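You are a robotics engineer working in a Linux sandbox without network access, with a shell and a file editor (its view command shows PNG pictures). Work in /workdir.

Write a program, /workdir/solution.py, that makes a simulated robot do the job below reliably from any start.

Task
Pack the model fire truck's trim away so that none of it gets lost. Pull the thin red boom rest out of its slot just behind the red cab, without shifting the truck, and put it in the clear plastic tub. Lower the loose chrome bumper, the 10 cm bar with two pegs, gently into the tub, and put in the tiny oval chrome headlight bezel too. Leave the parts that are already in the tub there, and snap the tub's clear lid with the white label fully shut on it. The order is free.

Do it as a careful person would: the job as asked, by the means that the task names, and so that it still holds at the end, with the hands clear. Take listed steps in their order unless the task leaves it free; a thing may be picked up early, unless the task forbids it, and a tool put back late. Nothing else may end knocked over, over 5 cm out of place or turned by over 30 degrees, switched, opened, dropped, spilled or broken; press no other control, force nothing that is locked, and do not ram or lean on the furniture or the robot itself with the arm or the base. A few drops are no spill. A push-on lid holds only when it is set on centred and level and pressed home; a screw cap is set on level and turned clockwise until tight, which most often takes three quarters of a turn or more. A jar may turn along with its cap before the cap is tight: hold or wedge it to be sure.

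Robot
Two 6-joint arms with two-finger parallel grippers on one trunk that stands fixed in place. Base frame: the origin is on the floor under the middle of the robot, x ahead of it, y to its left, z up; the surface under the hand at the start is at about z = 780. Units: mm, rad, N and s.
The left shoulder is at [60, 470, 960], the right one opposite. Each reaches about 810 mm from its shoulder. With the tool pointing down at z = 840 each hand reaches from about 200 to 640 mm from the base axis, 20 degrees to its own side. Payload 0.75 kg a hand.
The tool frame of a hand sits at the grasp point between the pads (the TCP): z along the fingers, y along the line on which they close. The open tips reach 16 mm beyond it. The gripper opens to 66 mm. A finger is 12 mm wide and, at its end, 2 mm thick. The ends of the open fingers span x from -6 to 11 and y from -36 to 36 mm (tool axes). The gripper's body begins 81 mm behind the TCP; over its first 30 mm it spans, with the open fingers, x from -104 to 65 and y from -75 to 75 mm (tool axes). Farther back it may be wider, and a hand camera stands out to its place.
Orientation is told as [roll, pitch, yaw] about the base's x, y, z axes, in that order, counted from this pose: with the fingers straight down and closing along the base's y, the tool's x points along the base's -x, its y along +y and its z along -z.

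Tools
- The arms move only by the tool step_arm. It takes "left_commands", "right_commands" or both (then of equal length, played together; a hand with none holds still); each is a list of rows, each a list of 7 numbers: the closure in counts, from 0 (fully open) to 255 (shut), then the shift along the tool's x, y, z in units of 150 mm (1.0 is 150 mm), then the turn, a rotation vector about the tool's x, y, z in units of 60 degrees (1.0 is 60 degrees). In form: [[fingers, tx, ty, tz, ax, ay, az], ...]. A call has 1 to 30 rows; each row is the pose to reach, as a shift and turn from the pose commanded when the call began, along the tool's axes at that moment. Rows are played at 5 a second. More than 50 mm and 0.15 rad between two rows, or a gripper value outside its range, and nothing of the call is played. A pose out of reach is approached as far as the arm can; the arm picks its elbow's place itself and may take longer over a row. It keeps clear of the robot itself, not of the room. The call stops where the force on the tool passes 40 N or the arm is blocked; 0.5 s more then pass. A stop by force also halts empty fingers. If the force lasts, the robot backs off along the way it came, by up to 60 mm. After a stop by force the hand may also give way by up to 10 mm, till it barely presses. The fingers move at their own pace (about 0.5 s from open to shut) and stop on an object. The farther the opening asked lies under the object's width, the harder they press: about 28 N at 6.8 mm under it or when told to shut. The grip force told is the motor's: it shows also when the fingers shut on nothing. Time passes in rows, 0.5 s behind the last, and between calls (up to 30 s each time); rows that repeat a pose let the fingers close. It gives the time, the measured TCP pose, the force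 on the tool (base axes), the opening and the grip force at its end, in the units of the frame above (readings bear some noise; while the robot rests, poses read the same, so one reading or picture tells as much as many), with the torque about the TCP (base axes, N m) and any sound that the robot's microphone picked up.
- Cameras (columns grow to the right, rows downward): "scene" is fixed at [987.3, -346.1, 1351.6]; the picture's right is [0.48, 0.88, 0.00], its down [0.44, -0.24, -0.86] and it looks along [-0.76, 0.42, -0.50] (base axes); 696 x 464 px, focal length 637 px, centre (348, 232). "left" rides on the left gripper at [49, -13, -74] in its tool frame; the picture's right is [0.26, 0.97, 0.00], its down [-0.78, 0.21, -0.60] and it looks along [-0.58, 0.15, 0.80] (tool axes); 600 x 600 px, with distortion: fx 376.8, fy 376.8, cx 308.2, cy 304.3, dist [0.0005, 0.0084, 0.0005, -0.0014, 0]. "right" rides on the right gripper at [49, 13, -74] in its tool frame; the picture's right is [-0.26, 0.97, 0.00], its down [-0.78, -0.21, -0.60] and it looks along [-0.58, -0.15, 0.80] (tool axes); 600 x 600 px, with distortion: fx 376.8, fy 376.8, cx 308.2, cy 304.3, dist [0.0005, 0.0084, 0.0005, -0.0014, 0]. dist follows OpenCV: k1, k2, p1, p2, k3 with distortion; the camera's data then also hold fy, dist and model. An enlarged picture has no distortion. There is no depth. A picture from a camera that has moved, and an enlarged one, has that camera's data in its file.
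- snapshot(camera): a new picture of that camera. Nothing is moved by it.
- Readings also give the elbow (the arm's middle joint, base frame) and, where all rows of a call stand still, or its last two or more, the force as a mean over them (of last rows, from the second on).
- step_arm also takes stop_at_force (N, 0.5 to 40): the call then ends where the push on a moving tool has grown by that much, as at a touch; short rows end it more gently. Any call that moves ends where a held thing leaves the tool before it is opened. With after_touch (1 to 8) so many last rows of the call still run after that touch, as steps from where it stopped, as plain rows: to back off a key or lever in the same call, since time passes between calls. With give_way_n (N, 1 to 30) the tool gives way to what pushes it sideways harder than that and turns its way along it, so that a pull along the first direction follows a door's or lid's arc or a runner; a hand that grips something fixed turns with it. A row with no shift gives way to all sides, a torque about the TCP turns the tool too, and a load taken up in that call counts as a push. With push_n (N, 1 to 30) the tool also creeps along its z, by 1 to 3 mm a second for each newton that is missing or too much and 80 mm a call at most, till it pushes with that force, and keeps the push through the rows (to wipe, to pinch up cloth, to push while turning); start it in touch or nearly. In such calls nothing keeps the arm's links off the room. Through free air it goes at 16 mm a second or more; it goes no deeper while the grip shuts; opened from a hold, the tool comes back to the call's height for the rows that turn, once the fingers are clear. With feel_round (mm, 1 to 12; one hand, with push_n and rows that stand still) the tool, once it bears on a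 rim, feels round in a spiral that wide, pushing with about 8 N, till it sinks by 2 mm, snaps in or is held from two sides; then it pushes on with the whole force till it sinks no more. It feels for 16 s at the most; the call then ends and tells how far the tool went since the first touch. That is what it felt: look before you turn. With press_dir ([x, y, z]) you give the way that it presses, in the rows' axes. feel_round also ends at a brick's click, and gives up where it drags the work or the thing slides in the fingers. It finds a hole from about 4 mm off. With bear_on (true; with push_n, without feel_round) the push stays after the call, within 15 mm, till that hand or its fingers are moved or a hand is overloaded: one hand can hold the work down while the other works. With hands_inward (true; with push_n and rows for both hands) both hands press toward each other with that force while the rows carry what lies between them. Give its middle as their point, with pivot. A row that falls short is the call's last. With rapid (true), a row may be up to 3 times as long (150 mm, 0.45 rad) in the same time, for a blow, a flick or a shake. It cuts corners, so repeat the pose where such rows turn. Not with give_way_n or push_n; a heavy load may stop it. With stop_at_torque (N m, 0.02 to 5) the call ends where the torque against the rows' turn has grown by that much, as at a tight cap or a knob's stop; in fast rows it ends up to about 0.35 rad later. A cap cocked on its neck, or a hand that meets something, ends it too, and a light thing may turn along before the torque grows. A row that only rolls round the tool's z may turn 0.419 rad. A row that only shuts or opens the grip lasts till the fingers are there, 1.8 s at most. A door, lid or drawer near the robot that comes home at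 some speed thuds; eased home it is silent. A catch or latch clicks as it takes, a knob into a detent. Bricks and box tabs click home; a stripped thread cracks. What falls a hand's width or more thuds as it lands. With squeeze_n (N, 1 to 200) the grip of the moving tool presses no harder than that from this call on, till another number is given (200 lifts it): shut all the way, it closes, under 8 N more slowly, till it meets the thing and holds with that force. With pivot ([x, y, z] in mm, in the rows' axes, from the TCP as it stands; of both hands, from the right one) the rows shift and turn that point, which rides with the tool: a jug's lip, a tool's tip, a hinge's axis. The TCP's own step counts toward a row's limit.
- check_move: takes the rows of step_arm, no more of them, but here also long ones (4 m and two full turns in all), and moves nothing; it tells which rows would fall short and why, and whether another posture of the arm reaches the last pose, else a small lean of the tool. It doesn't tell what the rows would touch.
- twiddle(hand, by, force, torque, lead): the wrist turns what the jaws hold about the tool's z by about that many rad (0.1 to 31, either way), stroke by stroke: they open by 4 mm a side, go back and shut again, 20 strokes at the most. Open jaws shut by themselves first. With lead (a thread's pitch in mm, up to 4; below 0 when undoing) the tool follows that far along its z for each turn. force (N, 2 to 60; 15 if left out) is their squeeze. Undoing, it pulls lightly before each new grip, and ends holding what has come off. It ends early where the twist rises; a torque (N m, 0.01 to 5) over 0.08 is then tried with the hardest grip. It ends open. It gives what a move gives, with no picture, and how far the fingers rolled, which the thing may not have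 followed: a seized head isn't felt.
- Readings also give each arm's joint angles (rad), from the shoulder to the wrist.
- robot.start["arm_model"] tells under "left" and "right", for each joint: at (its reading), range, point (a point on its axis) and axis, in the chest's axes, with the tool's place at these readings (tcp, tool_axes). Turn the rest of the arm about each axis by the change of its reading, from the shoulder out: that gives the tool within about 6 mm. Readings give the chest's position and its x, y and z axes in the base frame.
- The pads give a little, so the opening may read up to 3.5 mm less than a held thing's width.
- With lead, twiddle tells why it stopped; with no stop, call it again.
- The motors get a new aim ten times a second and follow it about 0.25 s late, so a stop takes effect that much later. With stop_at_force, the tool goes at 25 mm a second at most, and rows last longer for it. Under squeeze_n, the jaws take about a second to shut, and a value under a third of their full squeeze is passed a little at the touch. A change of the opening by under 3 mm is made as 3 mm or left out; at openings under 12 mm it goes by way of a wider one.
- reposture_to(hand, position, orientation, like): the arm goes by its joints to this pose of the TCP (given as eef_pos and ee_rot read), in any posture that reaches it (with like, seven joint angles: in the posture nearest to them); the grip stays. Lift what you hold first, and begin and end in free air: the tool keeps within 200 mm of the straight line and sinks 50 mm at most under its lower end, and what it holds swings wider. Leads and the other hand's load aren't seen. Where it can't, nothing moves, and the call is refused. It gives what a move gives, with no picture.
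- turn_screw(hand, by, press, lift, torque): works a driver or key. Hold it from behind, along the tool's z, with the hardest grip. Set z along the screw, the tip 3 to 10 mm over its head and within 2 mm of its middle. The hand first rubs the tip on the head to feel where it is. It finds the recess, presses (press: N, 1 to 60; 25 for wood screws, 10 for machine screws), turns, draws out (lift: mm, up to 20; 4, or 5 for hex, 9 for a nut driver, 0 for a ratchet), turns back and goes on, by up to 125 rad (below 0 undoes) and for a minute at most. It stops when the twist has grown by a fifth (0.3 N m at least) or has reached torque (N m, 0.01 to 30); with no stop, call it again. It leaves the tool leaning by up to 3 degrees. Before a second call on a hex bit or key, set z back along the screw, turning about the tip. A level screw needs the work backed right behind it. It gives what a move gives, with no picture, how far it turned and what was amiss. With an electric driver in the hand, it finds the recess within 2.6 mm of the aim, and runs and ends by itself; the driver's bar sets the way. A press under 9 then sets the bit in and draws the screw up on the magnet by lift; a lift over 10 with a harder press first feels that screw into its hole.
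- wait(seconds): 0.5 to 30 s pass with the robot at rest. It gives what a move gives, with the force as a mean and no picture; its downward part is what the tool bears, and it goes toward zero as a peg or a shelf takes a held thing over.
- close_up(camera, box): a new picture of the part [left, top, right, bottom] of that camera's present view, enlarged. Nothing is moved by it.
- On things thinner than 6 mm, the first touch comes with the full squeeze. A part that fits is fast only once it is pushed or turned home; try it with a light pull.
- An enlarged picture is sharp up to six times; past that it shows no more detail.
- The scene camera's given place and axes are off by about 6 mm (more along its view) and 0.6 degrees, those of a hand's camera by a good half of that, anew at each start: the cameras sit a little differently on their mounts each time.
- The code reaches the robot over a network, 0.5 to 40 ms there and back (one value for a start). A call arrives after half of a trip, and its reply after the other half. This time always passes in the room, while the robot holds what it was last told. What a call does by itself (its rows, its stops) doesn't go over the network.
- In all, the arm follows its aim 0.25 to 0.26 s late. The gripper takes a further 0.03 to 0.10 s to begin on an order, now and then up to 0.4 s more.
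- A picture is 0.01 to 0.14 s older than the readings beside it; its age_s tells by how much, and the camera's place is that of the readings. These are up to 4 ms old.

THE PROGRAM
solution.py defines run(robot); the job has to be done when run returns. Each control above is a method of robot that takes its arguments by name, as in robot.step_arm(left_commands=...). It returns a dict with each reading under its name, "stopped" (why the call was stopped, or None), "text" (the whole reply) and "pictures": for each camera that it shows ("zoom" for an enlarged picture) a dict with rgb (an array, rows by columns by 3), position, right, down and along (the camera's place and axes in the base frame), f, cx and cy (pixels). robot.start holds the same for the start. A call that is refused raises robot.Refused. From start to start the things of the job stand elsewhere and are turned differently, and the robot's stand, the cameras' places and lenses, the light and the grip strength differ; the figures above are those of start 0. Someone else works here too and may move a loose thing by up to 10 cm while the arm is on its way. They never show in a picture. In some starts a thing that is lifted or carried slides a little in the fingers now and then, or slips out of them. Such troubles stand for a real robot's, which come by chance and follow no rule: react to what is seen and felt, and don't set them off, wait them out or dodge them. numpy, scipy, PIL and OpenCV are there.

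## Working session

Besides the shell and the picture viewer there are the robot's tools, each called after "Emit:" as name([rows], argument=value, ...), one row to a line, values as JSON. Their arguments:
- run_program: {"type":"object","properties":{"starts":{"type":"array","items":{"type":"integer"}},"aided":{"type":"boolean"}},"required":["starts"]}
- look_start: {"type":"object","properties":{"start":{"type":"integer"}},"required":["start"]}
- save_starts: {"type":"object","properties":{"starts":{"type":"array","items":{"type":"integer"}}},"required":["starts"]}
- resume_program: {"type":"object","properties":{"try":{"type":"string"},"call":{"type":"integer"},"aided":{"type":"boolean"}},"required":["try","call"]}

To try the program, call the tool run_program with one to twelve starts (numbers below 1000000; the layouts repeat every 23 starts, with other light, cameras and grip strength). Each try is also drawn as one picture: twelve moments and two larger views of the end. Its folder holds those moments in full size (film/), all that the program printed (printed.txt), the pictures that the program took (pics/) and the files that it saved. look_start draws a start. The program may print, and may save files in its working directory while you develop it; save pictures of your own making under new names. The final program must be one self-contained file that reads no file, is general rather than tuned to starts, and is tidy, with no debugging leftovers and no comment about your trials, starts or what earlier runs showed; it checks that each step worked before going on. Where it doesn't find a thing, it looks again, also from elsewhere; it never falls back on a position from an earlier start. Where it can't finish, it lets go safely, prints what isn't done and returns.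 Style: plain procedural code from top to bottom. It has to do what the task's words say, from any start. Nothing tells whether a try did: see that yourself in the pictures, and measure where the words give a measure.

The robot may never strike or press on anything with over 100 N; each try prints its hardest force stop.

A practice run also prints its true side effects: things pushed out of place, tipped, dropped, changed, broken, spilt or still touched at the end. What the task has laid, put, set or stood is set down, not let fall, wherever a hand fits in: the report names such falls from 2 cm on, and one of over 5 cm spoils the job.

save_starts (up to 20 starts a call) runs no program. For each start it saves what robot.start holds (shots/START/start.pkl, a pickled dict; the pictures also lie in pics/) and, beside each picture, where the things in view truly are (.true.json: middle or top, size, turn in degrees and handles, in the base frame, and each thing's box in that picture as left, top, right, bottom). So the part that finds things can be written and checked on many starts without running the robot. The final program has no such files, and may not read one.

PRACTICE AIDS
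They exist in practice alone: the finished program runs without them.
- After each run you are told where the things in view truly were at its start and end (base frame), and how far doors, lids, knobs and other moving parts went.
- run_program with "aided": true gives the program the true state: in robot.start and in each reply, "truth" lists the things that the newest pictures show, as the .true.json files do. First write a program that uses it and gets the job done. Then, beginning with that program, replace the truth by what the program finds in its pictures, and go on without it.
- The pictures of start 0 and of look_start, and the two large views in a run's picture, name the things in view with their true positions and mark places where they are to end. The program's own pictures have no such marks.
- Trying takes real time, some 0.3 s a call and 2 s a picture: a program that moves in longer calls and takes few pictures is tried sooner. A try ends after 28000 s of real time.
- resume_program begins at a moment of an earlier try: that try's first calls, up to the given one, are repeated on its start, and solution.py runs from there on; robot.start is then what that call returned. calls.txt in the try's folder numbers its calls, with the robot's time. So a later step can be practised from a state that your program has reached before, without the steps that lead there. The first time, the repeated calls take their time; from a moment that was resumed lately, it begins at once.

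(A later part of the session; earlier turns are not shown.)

Emit:
run_program(starts=[14,15,16,17,18,19,20,21], aided=true)

```text
start 14: the program ran to its end; ended at 281 s after 151 calls; force stops 0; side effects: none; picture: runs/065_start14/film.png
truly, at the start (base frame, mm): boom rest middle [638.0, 53.0, 854.0], turned -89.0 degrees; parts tub middle [372.0, 47.0, 805.0], turned -140.0 degrees; chrome bumper middle [450.0, 289.0, 792.0], turned -30.0 degrees; headlight bezel middle [300.0, 299.0, 782.0], turned 7.0 degrees; tub lid middle [380.0, -150.0, 783.0], turned -90.0 degrees; roof beacon middle [372.0, 28.0, 786.0], turned -144.0 degrees; roof beacon middle [398.0, 47.0, 786.0], turned -144.0 degrees; model extinguisher middle [340.0, 76.0, 785.0], turned -134.0 degrees; model extinguisher middle [358.0, 89.0, 785.0], turned -144.0 degrees; magnifier head middle [652.0, 268.0, 1254.0], turned to -0.0 degrees (shut -15.0, open 60.0); rear left wheel middle [608.0, -175.0, 804.0], turned to -0.0 degrees (shut 0.0, open 360.0); model fire truck middle [640.0, -49.0, 824.0], turned -89.0 degrees; front left wheel middle [595.0, 104.0, 804.0], turned to -0.0 degrees (shut 0.0, open 360.0); truck cab middle [637.0, 128.0, 841.0], turned -89.0 degrees
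truly, at the end (base frame, mm): boom rest middle [638.0, 53.0, 854.0], turned -89.0 degrees; parts tub middle [370.0, 48.0, 805.0], turned -139.0 degrees; chrome bumper middle [450.0, 289.0, 792.0], turned -30.0 degrees; headlight bezel middle [300.0, 299.0, 782.0], turned 7.0 degrees; wax tin middle [555.0, -480.0, 787.0], turned -90.0 degrees; cement brush middle [545.0, -661.0, 783.0], turned -92.0 degrees; dusting brush middle [507.0, -684.0, 785.0], turned -89.0 degrees; wide paint brush middle [580.0, -662.0, 784.0], turned -86.0 degrees; fine paint brush middle [612.0, -661.0, 783.0], turned -89.0 degrees; mixing cup middle [670.0, -570.0, 801.0], turned -90.0 degrees; model extinguisher middle [356.0, 91.0, 785.0], turned -143.0 degrees; magnifier head middle [652.0, 268.0, 1254.0], turned to -0.0 degrees (shut -15.0, open 60.0)
truly, parts that move: magnifier head turns from -15 (shut) to 60 (open) degrees: -0 at the start, -0 to -0 on the way, -0 at the end; rear left wheel turns from 0 (shut) to 360 (open) degrees: -0 at the start, -0 to -0 on the way, -0 at the end; front left wheel turns from 0 (shut) to 360 (open) degrees: -0 at the start, -0 to -0 on the way, -0 at the end; clothes peg leg turns from 0 (shut) to 14 (open) degrees: -0 at the start, -0 to -0 on the way, -0 at the end; clothes peg leg turns from 0 (shut) to 14 (open) degrees: -0 at the start, -0 to -0 on the way, -0 at the end; clothes peg leg turns from 0 (shut) to 14 (open) degrees: -0 at the start, -0 to -0 on the way, -0 at the end; clothes peg leg turns from 0 (shut) to 14 (open) degrees: -0 at the start, -0 to -0 on the way, -0 at the end; front right wheel turns from 0 (shut) to 360 (open) degrees: -0 at the start, -0 to -0 on the way, -0 at the end
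The lid slipped out of the fingers.
The lid slipped out of the fingers.
Not done: bumper, boom rest, bezel
  70   136s       !! DROPPED at 11
  86   162s       !! DROPPED at 13
 144   264s        !! stopped None ['heard: snap']

start 15: the program ran to its end; ended at 317 s after 163 calls; force stops 0; side effects: none; picture: runs/065_start15/film.png
truly, at the start (base frame, mm): boom rest middle [638.0, 103.0, 854.0], turned -89.0 degrees; parts tub middle [380.0, 80.0, 805.0], turned -90.0 degrees; chrome bumper middle [430.0, 211.0, 792.0], turned 122.0 degrees; headlight bezel middle [354.0, 263.0, 782.0], turned -174.0 degrees; tub lid middle [380.0, -100.0, 783.0], turned -90.0 degrees; model extinguisher middle [337.0, 75.0, 785.0], turned -84.0 degrees; model extinguisher middle [339.0, 97.0, 785.0], turned -94.0 degrees; roof beacon middle [395.0, 68.0, 786.0], turned -94.0 degrees; roof beacon middle [397.0, 100.0, 786.0], turned -94.0 degrees; magnifier head middle [652.0, 318.0, 1254.0], turned to -0.0 degrees (shut -15.0, open 60.0); truck cab middle [637.0, 178.0, 841.0], turned -89.0 degrees; front left wheel middle [595.0, 154.0, 804.0], turned to -0.0 degrees (shut 0.0, open 360.0); rear left wheel middle [608.0, -125.0, 804.0], turned to -0.0 degrees (shut 0.0, open 360.0); model fire truck middle [640.0, 1.0, 824.0], turned -89.0 degrees
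truly, at the end (base frame, mm): boom rest middle [638.0, 103.0, 854.0], turned -89.0 degrees; parts tub middle [381.0, 79.0, 805.0], turned -90.0 degrees; chrome bumper middle [430.0, 211.0, 792.0], turned 122.0 degrees; headlight bezel middle [354.0, 263.0, 782.0], turned -174.0 degrees; wax tin middle [555.0, -430.0, 787.0], turned -90.0 degrees; dusting brush middle [507.0, -634.0, 785.0], turned -89.0 degrees; cement brush middle [545.0, -611.0, 783.0], turned -92.0 degrees; wide paint brush middle [580.0, -612.0, 784.0], turned -86.0 degrees; fine paint brush middle [612.0, -611.0, 783.0], turned -89.0 degrees; mixing cup middle [670.0, -520.0, 801.0], turned -90.0 degrees; magnifier head middle [652.0, 318.0, 1254.0], turned to -0.0 degrees (shut -15.0, open 60.0); tub lid middle [381.0, 79.0, 828.0], turned 90.0 degrees; model extinguisher middle [339.0, 96.0, 785.0], turned -94.0 degrees; mixing cup middle [695.0, -590.0, 801.0], turned -90.0 degrees; roof beacon middle [398.0, 99.0, 786.0], turned -95.0 degrees; truck cab middle [637.0, 178.0, 841.0], turned -89.0 degrees
truly, parts that move: magnifier head turns from -15 (shut) to 60 (open) degrees: -0 at the start, -0 to -0 on the way, -0 at the end; front left wheel turns from 0 (shut) to 360 (open) degrees: -0 at the start, -0 to -0 on the way, -0 at the end; rear left wheel turns from 0 (shut) to 360 (open) degrees: -0 at the start, -0 to -0 on the way, -0 at the end; clothes peg leg turns from 0 (shut) to 14 (open) degrees: -0 at the start, -0 to -0 on the way, -0 at the end; clothes peg leg turns from 0 (shut) to 14 (open) degrees: -0 at the start, -0 to -0 on the way, -0 at the end; clothes peg leg turns from 0 (shut) to 14 (open) degrees: -0 at the start, -0 to -0 on the way, -0 at the end
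The lid slipped out of the fingers.
The lid slipped out of the fingers.
Not done: bumper, boom rest, bezel
  77   154s       !! DROPPED at 12
  98   189s       !! DROPPED at 16
 156   300s        !! stopped None ['heard: snap']

start 16: the program ran to its end; ended at 333 s after 175 calls; force stops 0; side effects: none; picture: runs/065_start16/film.png
truly, at the start (base frame, mm): boom rest middle [638.0, 53.0, 854.0], turned -89.0 degrees; parts tub middle [401.0, 11.0, 805.0], turned -99.0 degrees; chrome bumper middle [297.0, 230.0, 792.0], turned 147.0 degrees; headlight bezel middle [273.0, 124.0, 782.0], turned -63.0 degrees; model extinguisher middle [358.0, 13.0, 785.0], turned -93.0 degrees; model extinguisher middle [363.0, 34.0, 785.0], turned -103.0 degrees; tub lid middle [380.0, -150.0, 783.0], turned -90.0 degrees; roof beacon middle [414.0, -3.0, 786.0], turned -103.0 degrees; roof beacon middle [421.0, 28.0, 786.0], turned -103.0 degrees; truck cab middle [637.0, 128.0, 841.0], turned -89.0 degrees; model fire truck middle [640.0, -49.0, 824.0], turned -89.0 degrees; rear left wheel middle [608.0, -175.0, 804.0], turned to -0.0 degrees (shut 0.0, open 360.0); front left wheel middle [595.0, 104.0, 804.0], turned to -0.0 degrees (shut 0.0, open 360.0)
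truly, at the end (base frame, mm): boom rest middle [638.0, 53.0, 854.0], turned -89.0 degrees; parts tub middle [399.0, 16.0, 805.0], turned -99.0 degrees; chrome bumper middle [297.0, 230.0, 792.0], turned 147.0 degrees; headlight bezel middle [273.0, 124.0, 782.0], turned -63.0 degrees; clothes peg leg middle [521.0, 590.0, 790.0], turned to -0.0 degrees (shut 0.0, open 14.0); wax tin middle [555.0, -480.0, 787.0], turned -90.0 degrees; clothes peg leg middle [550.0, 590.0, 790.0], turned to -0.0 degrees (shut 0.0, open 14.0); clothes peg middle [550.0, 585.0, 784.0], turned -87.0 degrees; clothes peg leg middle [579.0, 590.0, 790.0], turned to -0.0 degrees (shut 0.0, open 14.0); clothes peg middle [580.0, 585.0, 784.0], turned -79.0 degrees; cement brush middle [545.0, -661.0, 783.0], turned -92.0 degrees; dusting brush middle [507.0, -684.0, 785.0], turned -89.0 degrees; wide paint brush middle [580.0, -662.0, 784.0], turned -86.0 degrees; fine paint brush middle [612.0, -661.0, 783.0], turned -89.0 degrees; mixing cup middle [670.0, -570.0, 801.0], turned -90.0 degrees
truly, parts that move: rear left wheel turns from 0 (shut) to 360 (open) degrees: -0 at the start, -0 to -0 on the way, -0 at the end; front left wheel turns from 0 (shut) to 360 (open) degrees: -0 at the start, -0 to -0 on the way, -0 at the end; clothes peg leg turns from 0 (shut) to 14 (open) degrees: -0 at the start, -0 to -0 on the way, -0 at the end; clothes peg leg turns from 0 (shut) to 14 (open) degrees: -0 at the start, -0 to -0 on the way, -0 at the end; clothes peg leg turns from 0 (shut) to 14 (open) degrees: -0 at the start, -0 to -0 on the way, -0 at the end
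The lid slipped out of the fingers.
The lid slipped out of the fingers.
The lid slipped out of the fingers.
Not done: bumper, boom rest, bezel
  65   128s       !! stopped stopped in row 6 (right hand): the held thing left the tool; the commanded pose is now the measured one []
  83   158s       !! DROPPED at 89
 102   198s       !! DROPPED at 39
 168   316s        !! stopped None ['heard: snap']

start 17: the program ran to its end; ended at 324 s after 174 calls; force stops 1, the hardest at 40 N; side effects: none; picture: runs/065_start17/film.png
truly, at the start (base frame, mm): boom rest middle [638.0, 53.0, 854.0], turned -89.0 degrees; parts tub middle [406.0, 29.0, 805.0], turned 109.0 degrees; chrome bumper middle [379.0, 268.0, 792.0], turned 99.0 degrees; headlight bezel middle [351.0, 145.0, 782.0], turned 109.0 degrees; roof beacon middle [396.0, 5.0, 786.0], turned 105.0 degrees; tub lid middle [380.0, -150.0, 783.0], turned -90.0 degrees; roof beacon middle [388.0, 36.0, 786.0], turned 105.0 degrees; model extinguisher middle [451.0, 26.0, 785.0], turned 105.0 degrees; model extinguisher middle [445.0, 48.0, 785.0], turned 115.0 degrees; magnifier head middle [652.0, 268.0, 1254.0], turned to -0.0 degrees (shut -15.0, open 60.0); rear left wheel middle [608.0, -175.0, 804.0], turned to -0.0 degrees (shut 0.0, open 360.0); model fire truck middle [640.0, -49.0, 824.0], turned -89.0 degrees; front left wheel middle [595.0, 104.0, 804.0], turned to -0.0 degrees (shut 0.0, open 360.0); truck cab middle [637.0, 128.0, 841.0], turned -89.0 degrees
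truly, at the end (base frame, mm): boom rest middle [638.0, 53.0, 854.0], turned -89.0 degrees; parts tub middle [402.0, 32.0, 805.0], turned 109.0 degrees; chrome bumper middle [379.0, 268.0, 792.0], turned 99.0 degrees; headlight bezel middle [351.0, 145.0, 782.0], turned 109.0 degrees; clothes peg leg middle [521.0, 590.0, 790.0], turned to -0.0 degrees (shut 0.0, open 14.0); wax tin middle [555.0, -480.0, 787.0], turned -90.0 degrees; clothes peg middle [520.0, 585.0, 784.0], turned -95.0 degrees; clothes peg leg middle [550.0, 590.0, 790.0], turned to -0.0 degrees (shut 0.0, open 14.0); clothes peg middle [550.0, 585.0, 784.0], turned -87.0 degrees; clothes peg leg middle [579.0, 590.0, 790.0], turned to -0.0 degrees (shut 0.0, open 14.0); clothes peg middle [580.0, 585.0, 784.0], turned -79.0 degrees; cement brush middle [545.0, -661.0, 783.0], turned -92.0 degrees; dusting brush middle [507.0, -684.0, 785.0], turned -89.0 degrees; wide paint brush middle [580.0, -662.0, 784.0], turned -86.0 degrees; fine paint brush middle [612.0, -661.0, 783.0], turned -89.0 degrees; mixing cup middle [670.0, -570.0, 801.0], turned -90.0 degrees
truly, parts that move: magnifier head turns from -15 (shut) to 60 (open) degrees: -0 at the start, -0 to -0 on the way, -0 at the end; rear left wheel turns from 0 (shut) to 360 (open) degrees: -0 at the start, -0 to -0 on the way, -0 at the end; front left wheel turns from 0 (shut) to 360 (open) degrees: -0 at the start, -0 to -0 on the way, -0 at the end; clothes peg leg turns from 0 (shut) to 14 (open) degrees: -0 at the start, -0 to -0 on the way, -0 at the end; clothes peg leg turns from 0 (shut) to 14 (open) degrees: -0 at the start, -0 to -0 on the way, -0 at the end; front right wheel turns from 0 (shut) to 360 (open) degrees: -0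 at the start, -0 to -0 on the way, -0 at the end; clothes peg leg turns from 0 (shut) to 14 (open) degrees: -0 at the start, -0 to -0 on the way, -0 at the end; clothes peg leg turns from 0 (shut) to 14 (open) degrees: -0 at the start, -0 to -0 on the way, -0 at the end
The lid slipped out of the fingers.
The lid slipped out of the fingers.
Not done: bumper, boom rest, bezel
  70   136s       !! DROPPED at 62
  93   173s       !! DROPPED at 16
 167   307s        !! stopped stopped in row 6 (left hand): the force on the tool passed its limit at 40 N (the readings are from after the stop); the

start 18: the program ran to its end; ended at 289 s after 149 calls; force stops 0; side effects: none; picture: runs/065_start18/film.png
truly, at the start (base frame, mm): boom rest middle [638.0, 53.0, 854.0], turned -89.0 degrees; parts tub middle [380.0, 30.0, 805.0], turned -90.0 degrees; chrome bumper middle [396.0, 166.0, 792.0], turned -134.0 degrees; headlight bezel middle [256.0, 174.0, 782.0], turned 154.0 degrees; model extinguisher middle [337.0, 25.0, 785.0], turned -84.0 degrees; tub lid middle [380.0, -150.0, 783.0], turned -90.0 degrees; model extinguisher middle [339.0, 47.0, 785.0], turned -94.0 degrees; roof beacon middle [395.0, 18.0, 786.0], turned -94.0 degrees; roof beacon middle [397.0, 50.0, 786.0], turned -94.0 degrees; magnifier head middle [652.0, 268.0, 1254.0], turned to -0.0 degrees (shut -15.0, open 60.0); rear left wheel middle [608.0, -175.0, 804.0], turned to -0.0 degrees (shut 0.0, open 360.0); model fire truck middle [640.0, -49.0, 824.0], turned -89.0 degrees
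truly, at the end (base frame, mm): boom rest middle [638.0, 53.0, 854.0], turned -89.0 degrees; parts tub middle [379.0, 30.0, 805.0], turned -90.0 degrees; chrome bumper middle [396.0, 166.0, 792.0], turned -134.0 degrees; headlight bezel middle [256.0, 174.0, 782.0], turned 154.0 degrees; wax tin middle [555.0, -480.0, 787.0], turned -90.0 degrees; cement brush middle [545.0, -661.0, 783.0], turned -92.0 degrees; dusting brush middle [507.0, -684.0, 785.0], turned -89.0 degrees; wide paint brush middle [580.0, -662.0, 784.0], turned -86.0 degrees; fine paint brush middle [612.0, -661.0, 783.0], turned -89.0 degrees; mixing cup middle [670.0, -570.0, 801.0], turned -90.0 degrees; magnifier head middle [652.0, 268.0, 1254.0], turned to -0.0 degrees (shut -15.0, open 60.0)
truly, parts that move: magnifier head turns from -15 (shut) to 60 (open) degrees: -0 at the start, -0 to -0 on the way, -0 at the end; rear left wheel turns from 0 (shut) to 360 (open) degrees: -0 at the start, -0 to -0 on the way, -0 at the end; clothes peg leg turns from 0 (shut) to 14 (open) degrees: -0 at the start, -0 to -0 on the way, -0 at the end; front left wheel turns from 0 (shut) to 360 (open) degrees: -0 at the start, -0 to -0 on the way, -0 at the end; clothes peg leg turns from 0 (shut) to 14 (open) degrees: -0 at the start, -0 to -0 on the way, -0 at the end; clothes peg leg turns from 0 (shut) to 14 (open) degrees: -0 at the start, -0 to -0 on the way, -0 at the end; clothes peg leg turns from 0 (shut) to 14 (open) degrees: -0 at the start, -0 to -0 on the way, -0 at the end
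The lid slipped out of the fingers.
The lid slipped out of the fingers.
Not done: bumper, boom rest, bezel
  70   139s       !! DROPPED at 20
  88   172s       !! DROPPED at 20
 142   272s        !! stopped None ['heard: snap']

start 19: the program ran to its end; ended at 332 s after 177 calls; force stops 0; side effects: none; picture: runs/065_start19/film.png
truly, at the start (base frame, mm): boom rest middle [638.0, 54.0, 854.0], turned -89.0 degrees; parts tub middle [371.0, 11.0, 805.0], turned -78.0 degrees; chrome bumper middle [396.0, 298.0, 792.0], turned -129.0 degrees; headlight bezel middle [247.0, 54.0, 782.0], turned -160.0 degrees; roof beacon middle [383.0, 34.0, 786.0], turned -82.0 degrees; model extinguisher middle [327.0, 19.0, 785.0], turned -82.0 degrees; roof beacon middle [388.0, 2.0, 786.0], turned -82.0 degrees; model extinguisher middle [330.0, -3.0, 785.0], turned -72.0 degrees; tub lid middle [380.0, -150.0, 783.0], turned -90.0 degrees; truck cab middle [637.0, 128.0, 841.0], turned -89.0 degrees; front left wheel middle [595.0, 104.0, 804.0], turned to -0.0 degrees (shut 0.0, open 360.0); model fire truck middle [640.0, -49.0, 824.0], turned -89.0 degrees; rear left wheel middle [608.0, -175.0, 804.0], turned to -0.0 degrees (shut 0.0, open 360.0)
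truly, at the end (base frame, mm): boom rest middle [638.0, 54.0, 854.0], turned -89.0 degrees; parts tub middle [367.0, 14.0, 805.0], turned -78.0 degrees; chrome bumper middle [396.0, 298.0, 792.0], turned -129.0 degrees; headlight bezel middle [247.0, 54.0, 782.0], turned -160.0 degrees; wax tin middle [555.0, -480.0, 787.0], turned -90.0 degrees; clothes peg leg middle [520.0, 590.0, 790.0], turned to -0.0 degrees (shut 0.0, open 14.0); clothes peg middle [520.0, 585.0, 784.0], turned -95.0 degrees; clothes peg leg middle [550.0, 590.0, 790.0], turned to -0.0 degrees (shut 0.0, open 14.0); clothes peg middle [550.0, 585.0, 784.0], turned -87.0 degrees; clothes peg leg middle [579.0, 590.0, 790.0], turned to -0.0 degrees (shut 0.0, open 14.0); cement brush middle [545.0, -661.0, 783.0], turned -92.0 degrees; clothes peg middle [580.0, 585.0, 784.0], turned -79.0 degrees; dusting brush middle [507.0, -684.0, 785.0], turned -89.0 degrees; wide paint brush middle [580.0, -662.0, 784.0], turned -86.0 degrees; mixing cup middle [670.0, -570.0, 801.0], turned -90.0 degrees; fine paint brush middle [612.0, -661.0, 783.0], turned -89.0 degrees
truly, parts that move: front left wheel turns from 0 (shut) to 360 (open) degrees: -0 at the start, -0 to -0 on the way, -0 at the end; rear left wheel turns from 0 (shut) to 360 (open) degrees: -0 at the start, -0 to -0 on the way, -0 at the end; clothes peg leg turns from 0 (shut) to 14 (open) degrees: -0 at the start, -0 to -0 on the way, -0 at the end; clothes peg leg turns from 0 (shut) to 14 (open) degrees: -0 at the start, -0 to -0 on the way, -0 at the end; clothes peg leg turns from 0 (shut) to 14 (open) degrees: -0 at the start, -0 to -0 on the way, -0 at the end
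The lid slipped out of the fingers.
The lid slipped out of the fingers.
The lid slipped out of the fingers.
Not done: bumper, boom rest, bezel
  70   133s       !! DROPPED at 107
  87   160s       !! DROPPED at 107
 105   197s       !! stopped stopped in row 15 (right hand): the held thing left the tool; the commanded pose is now the measured one []
 170   314s        !! stopped None ['heard: snap']

start 20: the program ran to its end; ended at 288 s after 151 calls; force stops 0; side effects: none; picture: runs/065_start20/film.png
truly, at the start (base frame, mm): boom rest middle [638.0, 103.0, 854.0], turned -89.0 degrees; parts tub middle [371.0, 86.0, 805.0], turned -130.0 degrees; chrome bumper middle [403.0, 315.0, 792.0], turned -24.0 degrees; headlight bezel middle [279.0, 259.0, 782.0], turned -38.0 degrees; roof beacon middle [374.0, 67.0, 786.0], turned -134.0 degrees; tub lid middle [380.0, -100.0, 783.0], turned -90.0 degrees; roof beacon middle [397.0, 90.0, 786.0], turned -134.0 degrees; model extinguisher middle [335.0, 109.0, 785.0], turned -124.0 degrees; model extinguisher middle [350.0, 126.0, 785.0], turned -134.0 degrees; model fire truck middle [640.0, 1.0, 824.0], turned -89.0 degrees; rear left wheel middle [608.0, -125.0, 804.0], turned to -0.0 degrees (shut 0.0, open 360.0); front left wheel middle [595.0, 154.0, 804.0], turned to -0.0 degrees (shut 0.0, open 360.0); truck cab middle [637.0, 178.0, 841.0], turned -89.0 degrees; front right wheel middle [680.0, 156.0, 804.0], turned to -0.0 degrees (shut 0.0, open 360.0)
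truly, at the end (base frame, mm): parts tub middle [370.0, 88.0, 805.0], turned -130.0 degrees; chrome bumper middle [403.0, 315.0, 792.0], turned -24.0 degrees; headlight bezel middle [279.0, 259.0, 782.0], turned -38.0 degrees; wax tin middle [555.0, -430.0, 787.0], turned -90.0 degrees; dusting brush middle [507.0, -634.0, 785.0], turned -89.0 degrees; cement brush middle [545.0, -611.0, 783.0], turned -92.0 degrees; wide paint brush middle [580.0, -612.0, 784.0], turned -86.0 degrees; fine paint brush middle [612.0, -611.0, 783.0], turned -89.0 degrees; model extinguisher middle [349.0, 128.0, 785.0], turned -134.0 degrees; mixing cup middle [670.0, -520.0, 801.0], turned -90.0 degrees; tub lid middle [370.0, 88.0, 828.0], turned 50.0 degrees; model extinguisher middle [334.0, 111.0, 785.0], turned -124.0 degrees; truck cab middle [637.0, 178.0, 841.0], turned -89.0 degrees; roof beacon middle [396.0, 93.0, 786.0], turned -135.0 degrees; mixing cup middle [695.0, -590.0, 801.0], turned -90.0 degrees
truly, parts that move: rear left wheel turns from 0 (shut) to 360 (open) degrees: -0 at the start, -0 to -0 on the way, -0 at the end; front left wheel turns from 0 (shut) to 360 (open) degrees: -0 at the start, -0 to -0 on the way, -0 at the end; front right wheel turns from 0 (shut) to 360 (open) degrees: -0 at the start, -0 to -0 on the way, -0 at the end; clothes peg leg turns from 0 (shut) to 14 (open) degrees: -0 at the start, -0 to -0 on the way, -0 at the end; clothes peg leg turns from 0 (shut) to 14 (open) degrees: -0 at the start, -0 to -0 on the way, -0 at the end; clothes peg leg turns from 0 (shut) to 14 (open) degrees: -0 at the start, -0 to -0 on the way, -0 at the end
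The lid slipped out of the fingers.
The lid slipped out of the fingers.
Not done: bumper, boom rest, bezel
  73   151s       !! DROPPED at 66
  91   178s       !! DROPPED at 44
 144   272s        !! stopped None ['heard: snap']

start 21: the program ran to its end; ended at 333 s after 177 calls; force stops 0; side effects: none; picture: runs/065_start21/film.png
truly, at the start (base frame, mm): boom rest middle [638.0, 103.0, 854.0], turned -89.0 degrees; parts tub middle [405.0, 85.0, 805.0], turned 6.0 degrees; chrome bumper middle [426.0, 392.0, 792.0], turned 43.0 degrees; headlight bezel middle [343.0, 211.0, 782.0], turned -135.0 degrees; model extinguisher middle [392.0, 42.0, 785.0], turned 2.0 degrees; tub lid middle [380.0, -100.0, 783.0], turned -90.0 degrees; model extinguisher middle [414.0, 43.0, 785.0], turned 12.0 degrees; roof beacon middle [383.0, 100.0, 786.0], turned 2.0 degrees; roof beacon middle [416.0, 101.0, 786.0], turned 2.0 degrees; rear left wheel middle [608.0, -125.0, 804.0], turned to -0.0 degrees (shut 0.0, open 360.0); model fire truck middle [640.0, 1.0, 824.0], turned -89.0 degrees; front left wheel middle [595.0, 154.0, 804.0], turned to -0.0 degrees (shut 0.0, open 360.0); truck cab middle [637.0, 178.0, 841.0], turned -89.0 degrees; rear right wheel middle [677.0, -123.0, 804.0], turned to -0.0 degrees (shut 0.0, open 360.0); magnifier head middle [652.0, 318.0, 1254.0], turned to -0.0 degrees (shut -15.0, open 60.0); front right wheel middle [680.0, 156.0, 804.0], turned to -0.0 degrees (shut 0.0, open 360.0)
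truly, at the end (base frame, mm): boom rest middle [638.0, 103.0, 854.0], turned -89.0 degrees; parts tub middle [403.0, 85.0, 805.0], turned 5.0 degrees; chrome bumper middle [426.0, 392.0, 792.0], turned 43.0 degrees; headlight bezel middle [343.0, 211.0, 782.0], turned -135.0 degrees; wax tin middle [555.0, -430.0, 787.0], turned -90.0 degrees; clothes peg leg middle [521.0, 640.0, 790.0], turned to -0.0 degrees (shut 0.0, open 14.0); dusting brush middle [507.0, -634.0, 785.0], turned -89.0 degrees; cement brush middle [545.0, -611.0, 783.0], turned -92.0 degrees; clothes peg middle [520.0, 635.0, 784.0], turned -95.0 degrees; clothes peg leg middle [550.0, 640.0, 790.0], turned to -0.0 degrees (shut 0.0, open 14.0); clothes peg middle [550.0, 635.0, 784.0], turned -87.0 degrees; wide paint brush middle [580.0, -612.0, 784.0], turned -86.0 degrees; fine paint brush middle [612.0, -611.0, 783.0], turned -89.0 degrees; mixing cup middle [670.0, -520.0, 801.0], turned -90.0 degrees; magnifier head middle [652.0, 318.0, 1254.0], turned to -0.0 degrees (shut -15.0, open 60.0); tub lid middle [403.0, 85.0, 828.0], turned 5.0 degrees
truly, parts that move: rear left wheel turns from 0 (shut) to 360 (open) degrees: -0 at the start, -0 to -0 on the way, -0 at the end; front left wheel turns from 0 (shut) to 360 (open) degrees: -0 at the start, -0 to -0 on the way, -0 at the end; rear right wheel turns from 0 (shut) to 360 (open) degrees: -0 at the start, -0 to -0 on the way, -0 at the end; magnifier head turns from -15 (shut) to 60 (open) degrees: -0 at the start, -0 to -0 on the way, -0 at the end; front right wheel turns from 0 (shut) to 360 (open) degrees: -0 at the start, -0 to -0 on the way, -0 at the end; clothes peg leg turns from 0 (shut) to 14 (open) degrees: -0 at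 the start, -0 to -0 on the way, -0 at the end; clothes peg leg turns from 0 (shut) to 14 (open) degrees: -0 at the start, -0 to -0 on the way, -0 at the end; clothes peg leg turns from 0 (shut) to 14 (open) degrees: -0 at the start, -0 to -0 on the way, -0 at the end
The lid slipped out of the fingers.
The lid slipped out of the fingers.
The lid slipped out of the fingers.
Not done: bumper, boom rest, bezel
  69   131s       !! DROPPED at 67
  90   167s       !! DROPPED at 49
 110   199s       !! stopped stopped in row 9 (left hand): the held thing left the tool; the commanded pose is now the measured one []
 170   316s        !! stopped None ['heard: snap']
```

```bash
cd /workdir; cat dev/build.sh; dev/build.sh; wc solution.py; awk 'length>120' solution.py | head; grep -n -i -E "trace|debug|harness|truth|start [0-9]|earlier|trial|TODO|open\(|pickle|imwrite|\.save" solution.py | head -30; ls
```

```text
#!/bin/bash
# usage: build.sh [experiment.py ...]
cd /workdir
if [ -n "$1" ]; then (cat src/*.py dev/devlog.py; for f in "$@"; do cat dev/$f; done) > solution.py; else cat src/*.py > solution.py; fi
cat src/*.py dev/devlog.py > dev/sol.py
python3 -m py_compile solution.py && wc -l solution.py
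1831 solution.py
 1831 11085 86367 solution.py
55:    return axis * np.arctan2(sine, (np.trace(rotation) - 1) / 2) / max(sine, 1e-12)
280:        trials = [nudged(frame, step) for step in steps]
281:        slopes = np.stack([misfit(t) - errors for t in trials], 1) / steps.diagonal()
282:        springs = np.stack([prior(t) - pulls for t in trials], 1) / steps.diagonal()
333:        def misfit(trial):
334:            return ((to_pixels(view, apply(inverse(trial), points)) - found) * normals).sum(1)[good]
336:        mount, _ = settle_pose(mount, misfit, lambda trial: difference(trial, nominal) / spread, reach / 6)
443:        def misfit(trial):
444:            return ((project(view, apply(trial, points)) - targets) * normals).sum(1)
446:        frame, information = settle_pose(frame, misfit, lambda trial: difference(trial, guess) / spread,
__pycache__
dev
pics
runs
shots
solution.py
solution_035.py
solution_047.py
solution_059.py
src
src_035
src_047
src_059
src_060
src_before_tidy
start0
```

```bash
cd /workdir; cp solution.py solution_066.py; cp -r src src_066; grep -n "print(" solution.py; grep -n "^import\|^from" solution.py; grep -c "^def " solution.py
```

```text
1542:            print(f"The {name} slipped out of the fingers.")
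1551:                print(f"The {name} fell into the tub.")
1783:                print("The lid slipped out of the fingers.")
1827:        print("Stopped:", trouble)
1831:    print("Not done: " + ", ".join(undone) if undone else "The trim is in the tub and the lid is shut.")
7:from itertools import product
8:from types import SimpleNamespace
10:import cv2
11:import numpy as np
12:from scipy import fft, ndimage
13:from scipy.optimize import least_squares
14:from scipy.spatial.transform import Rotation
156
```

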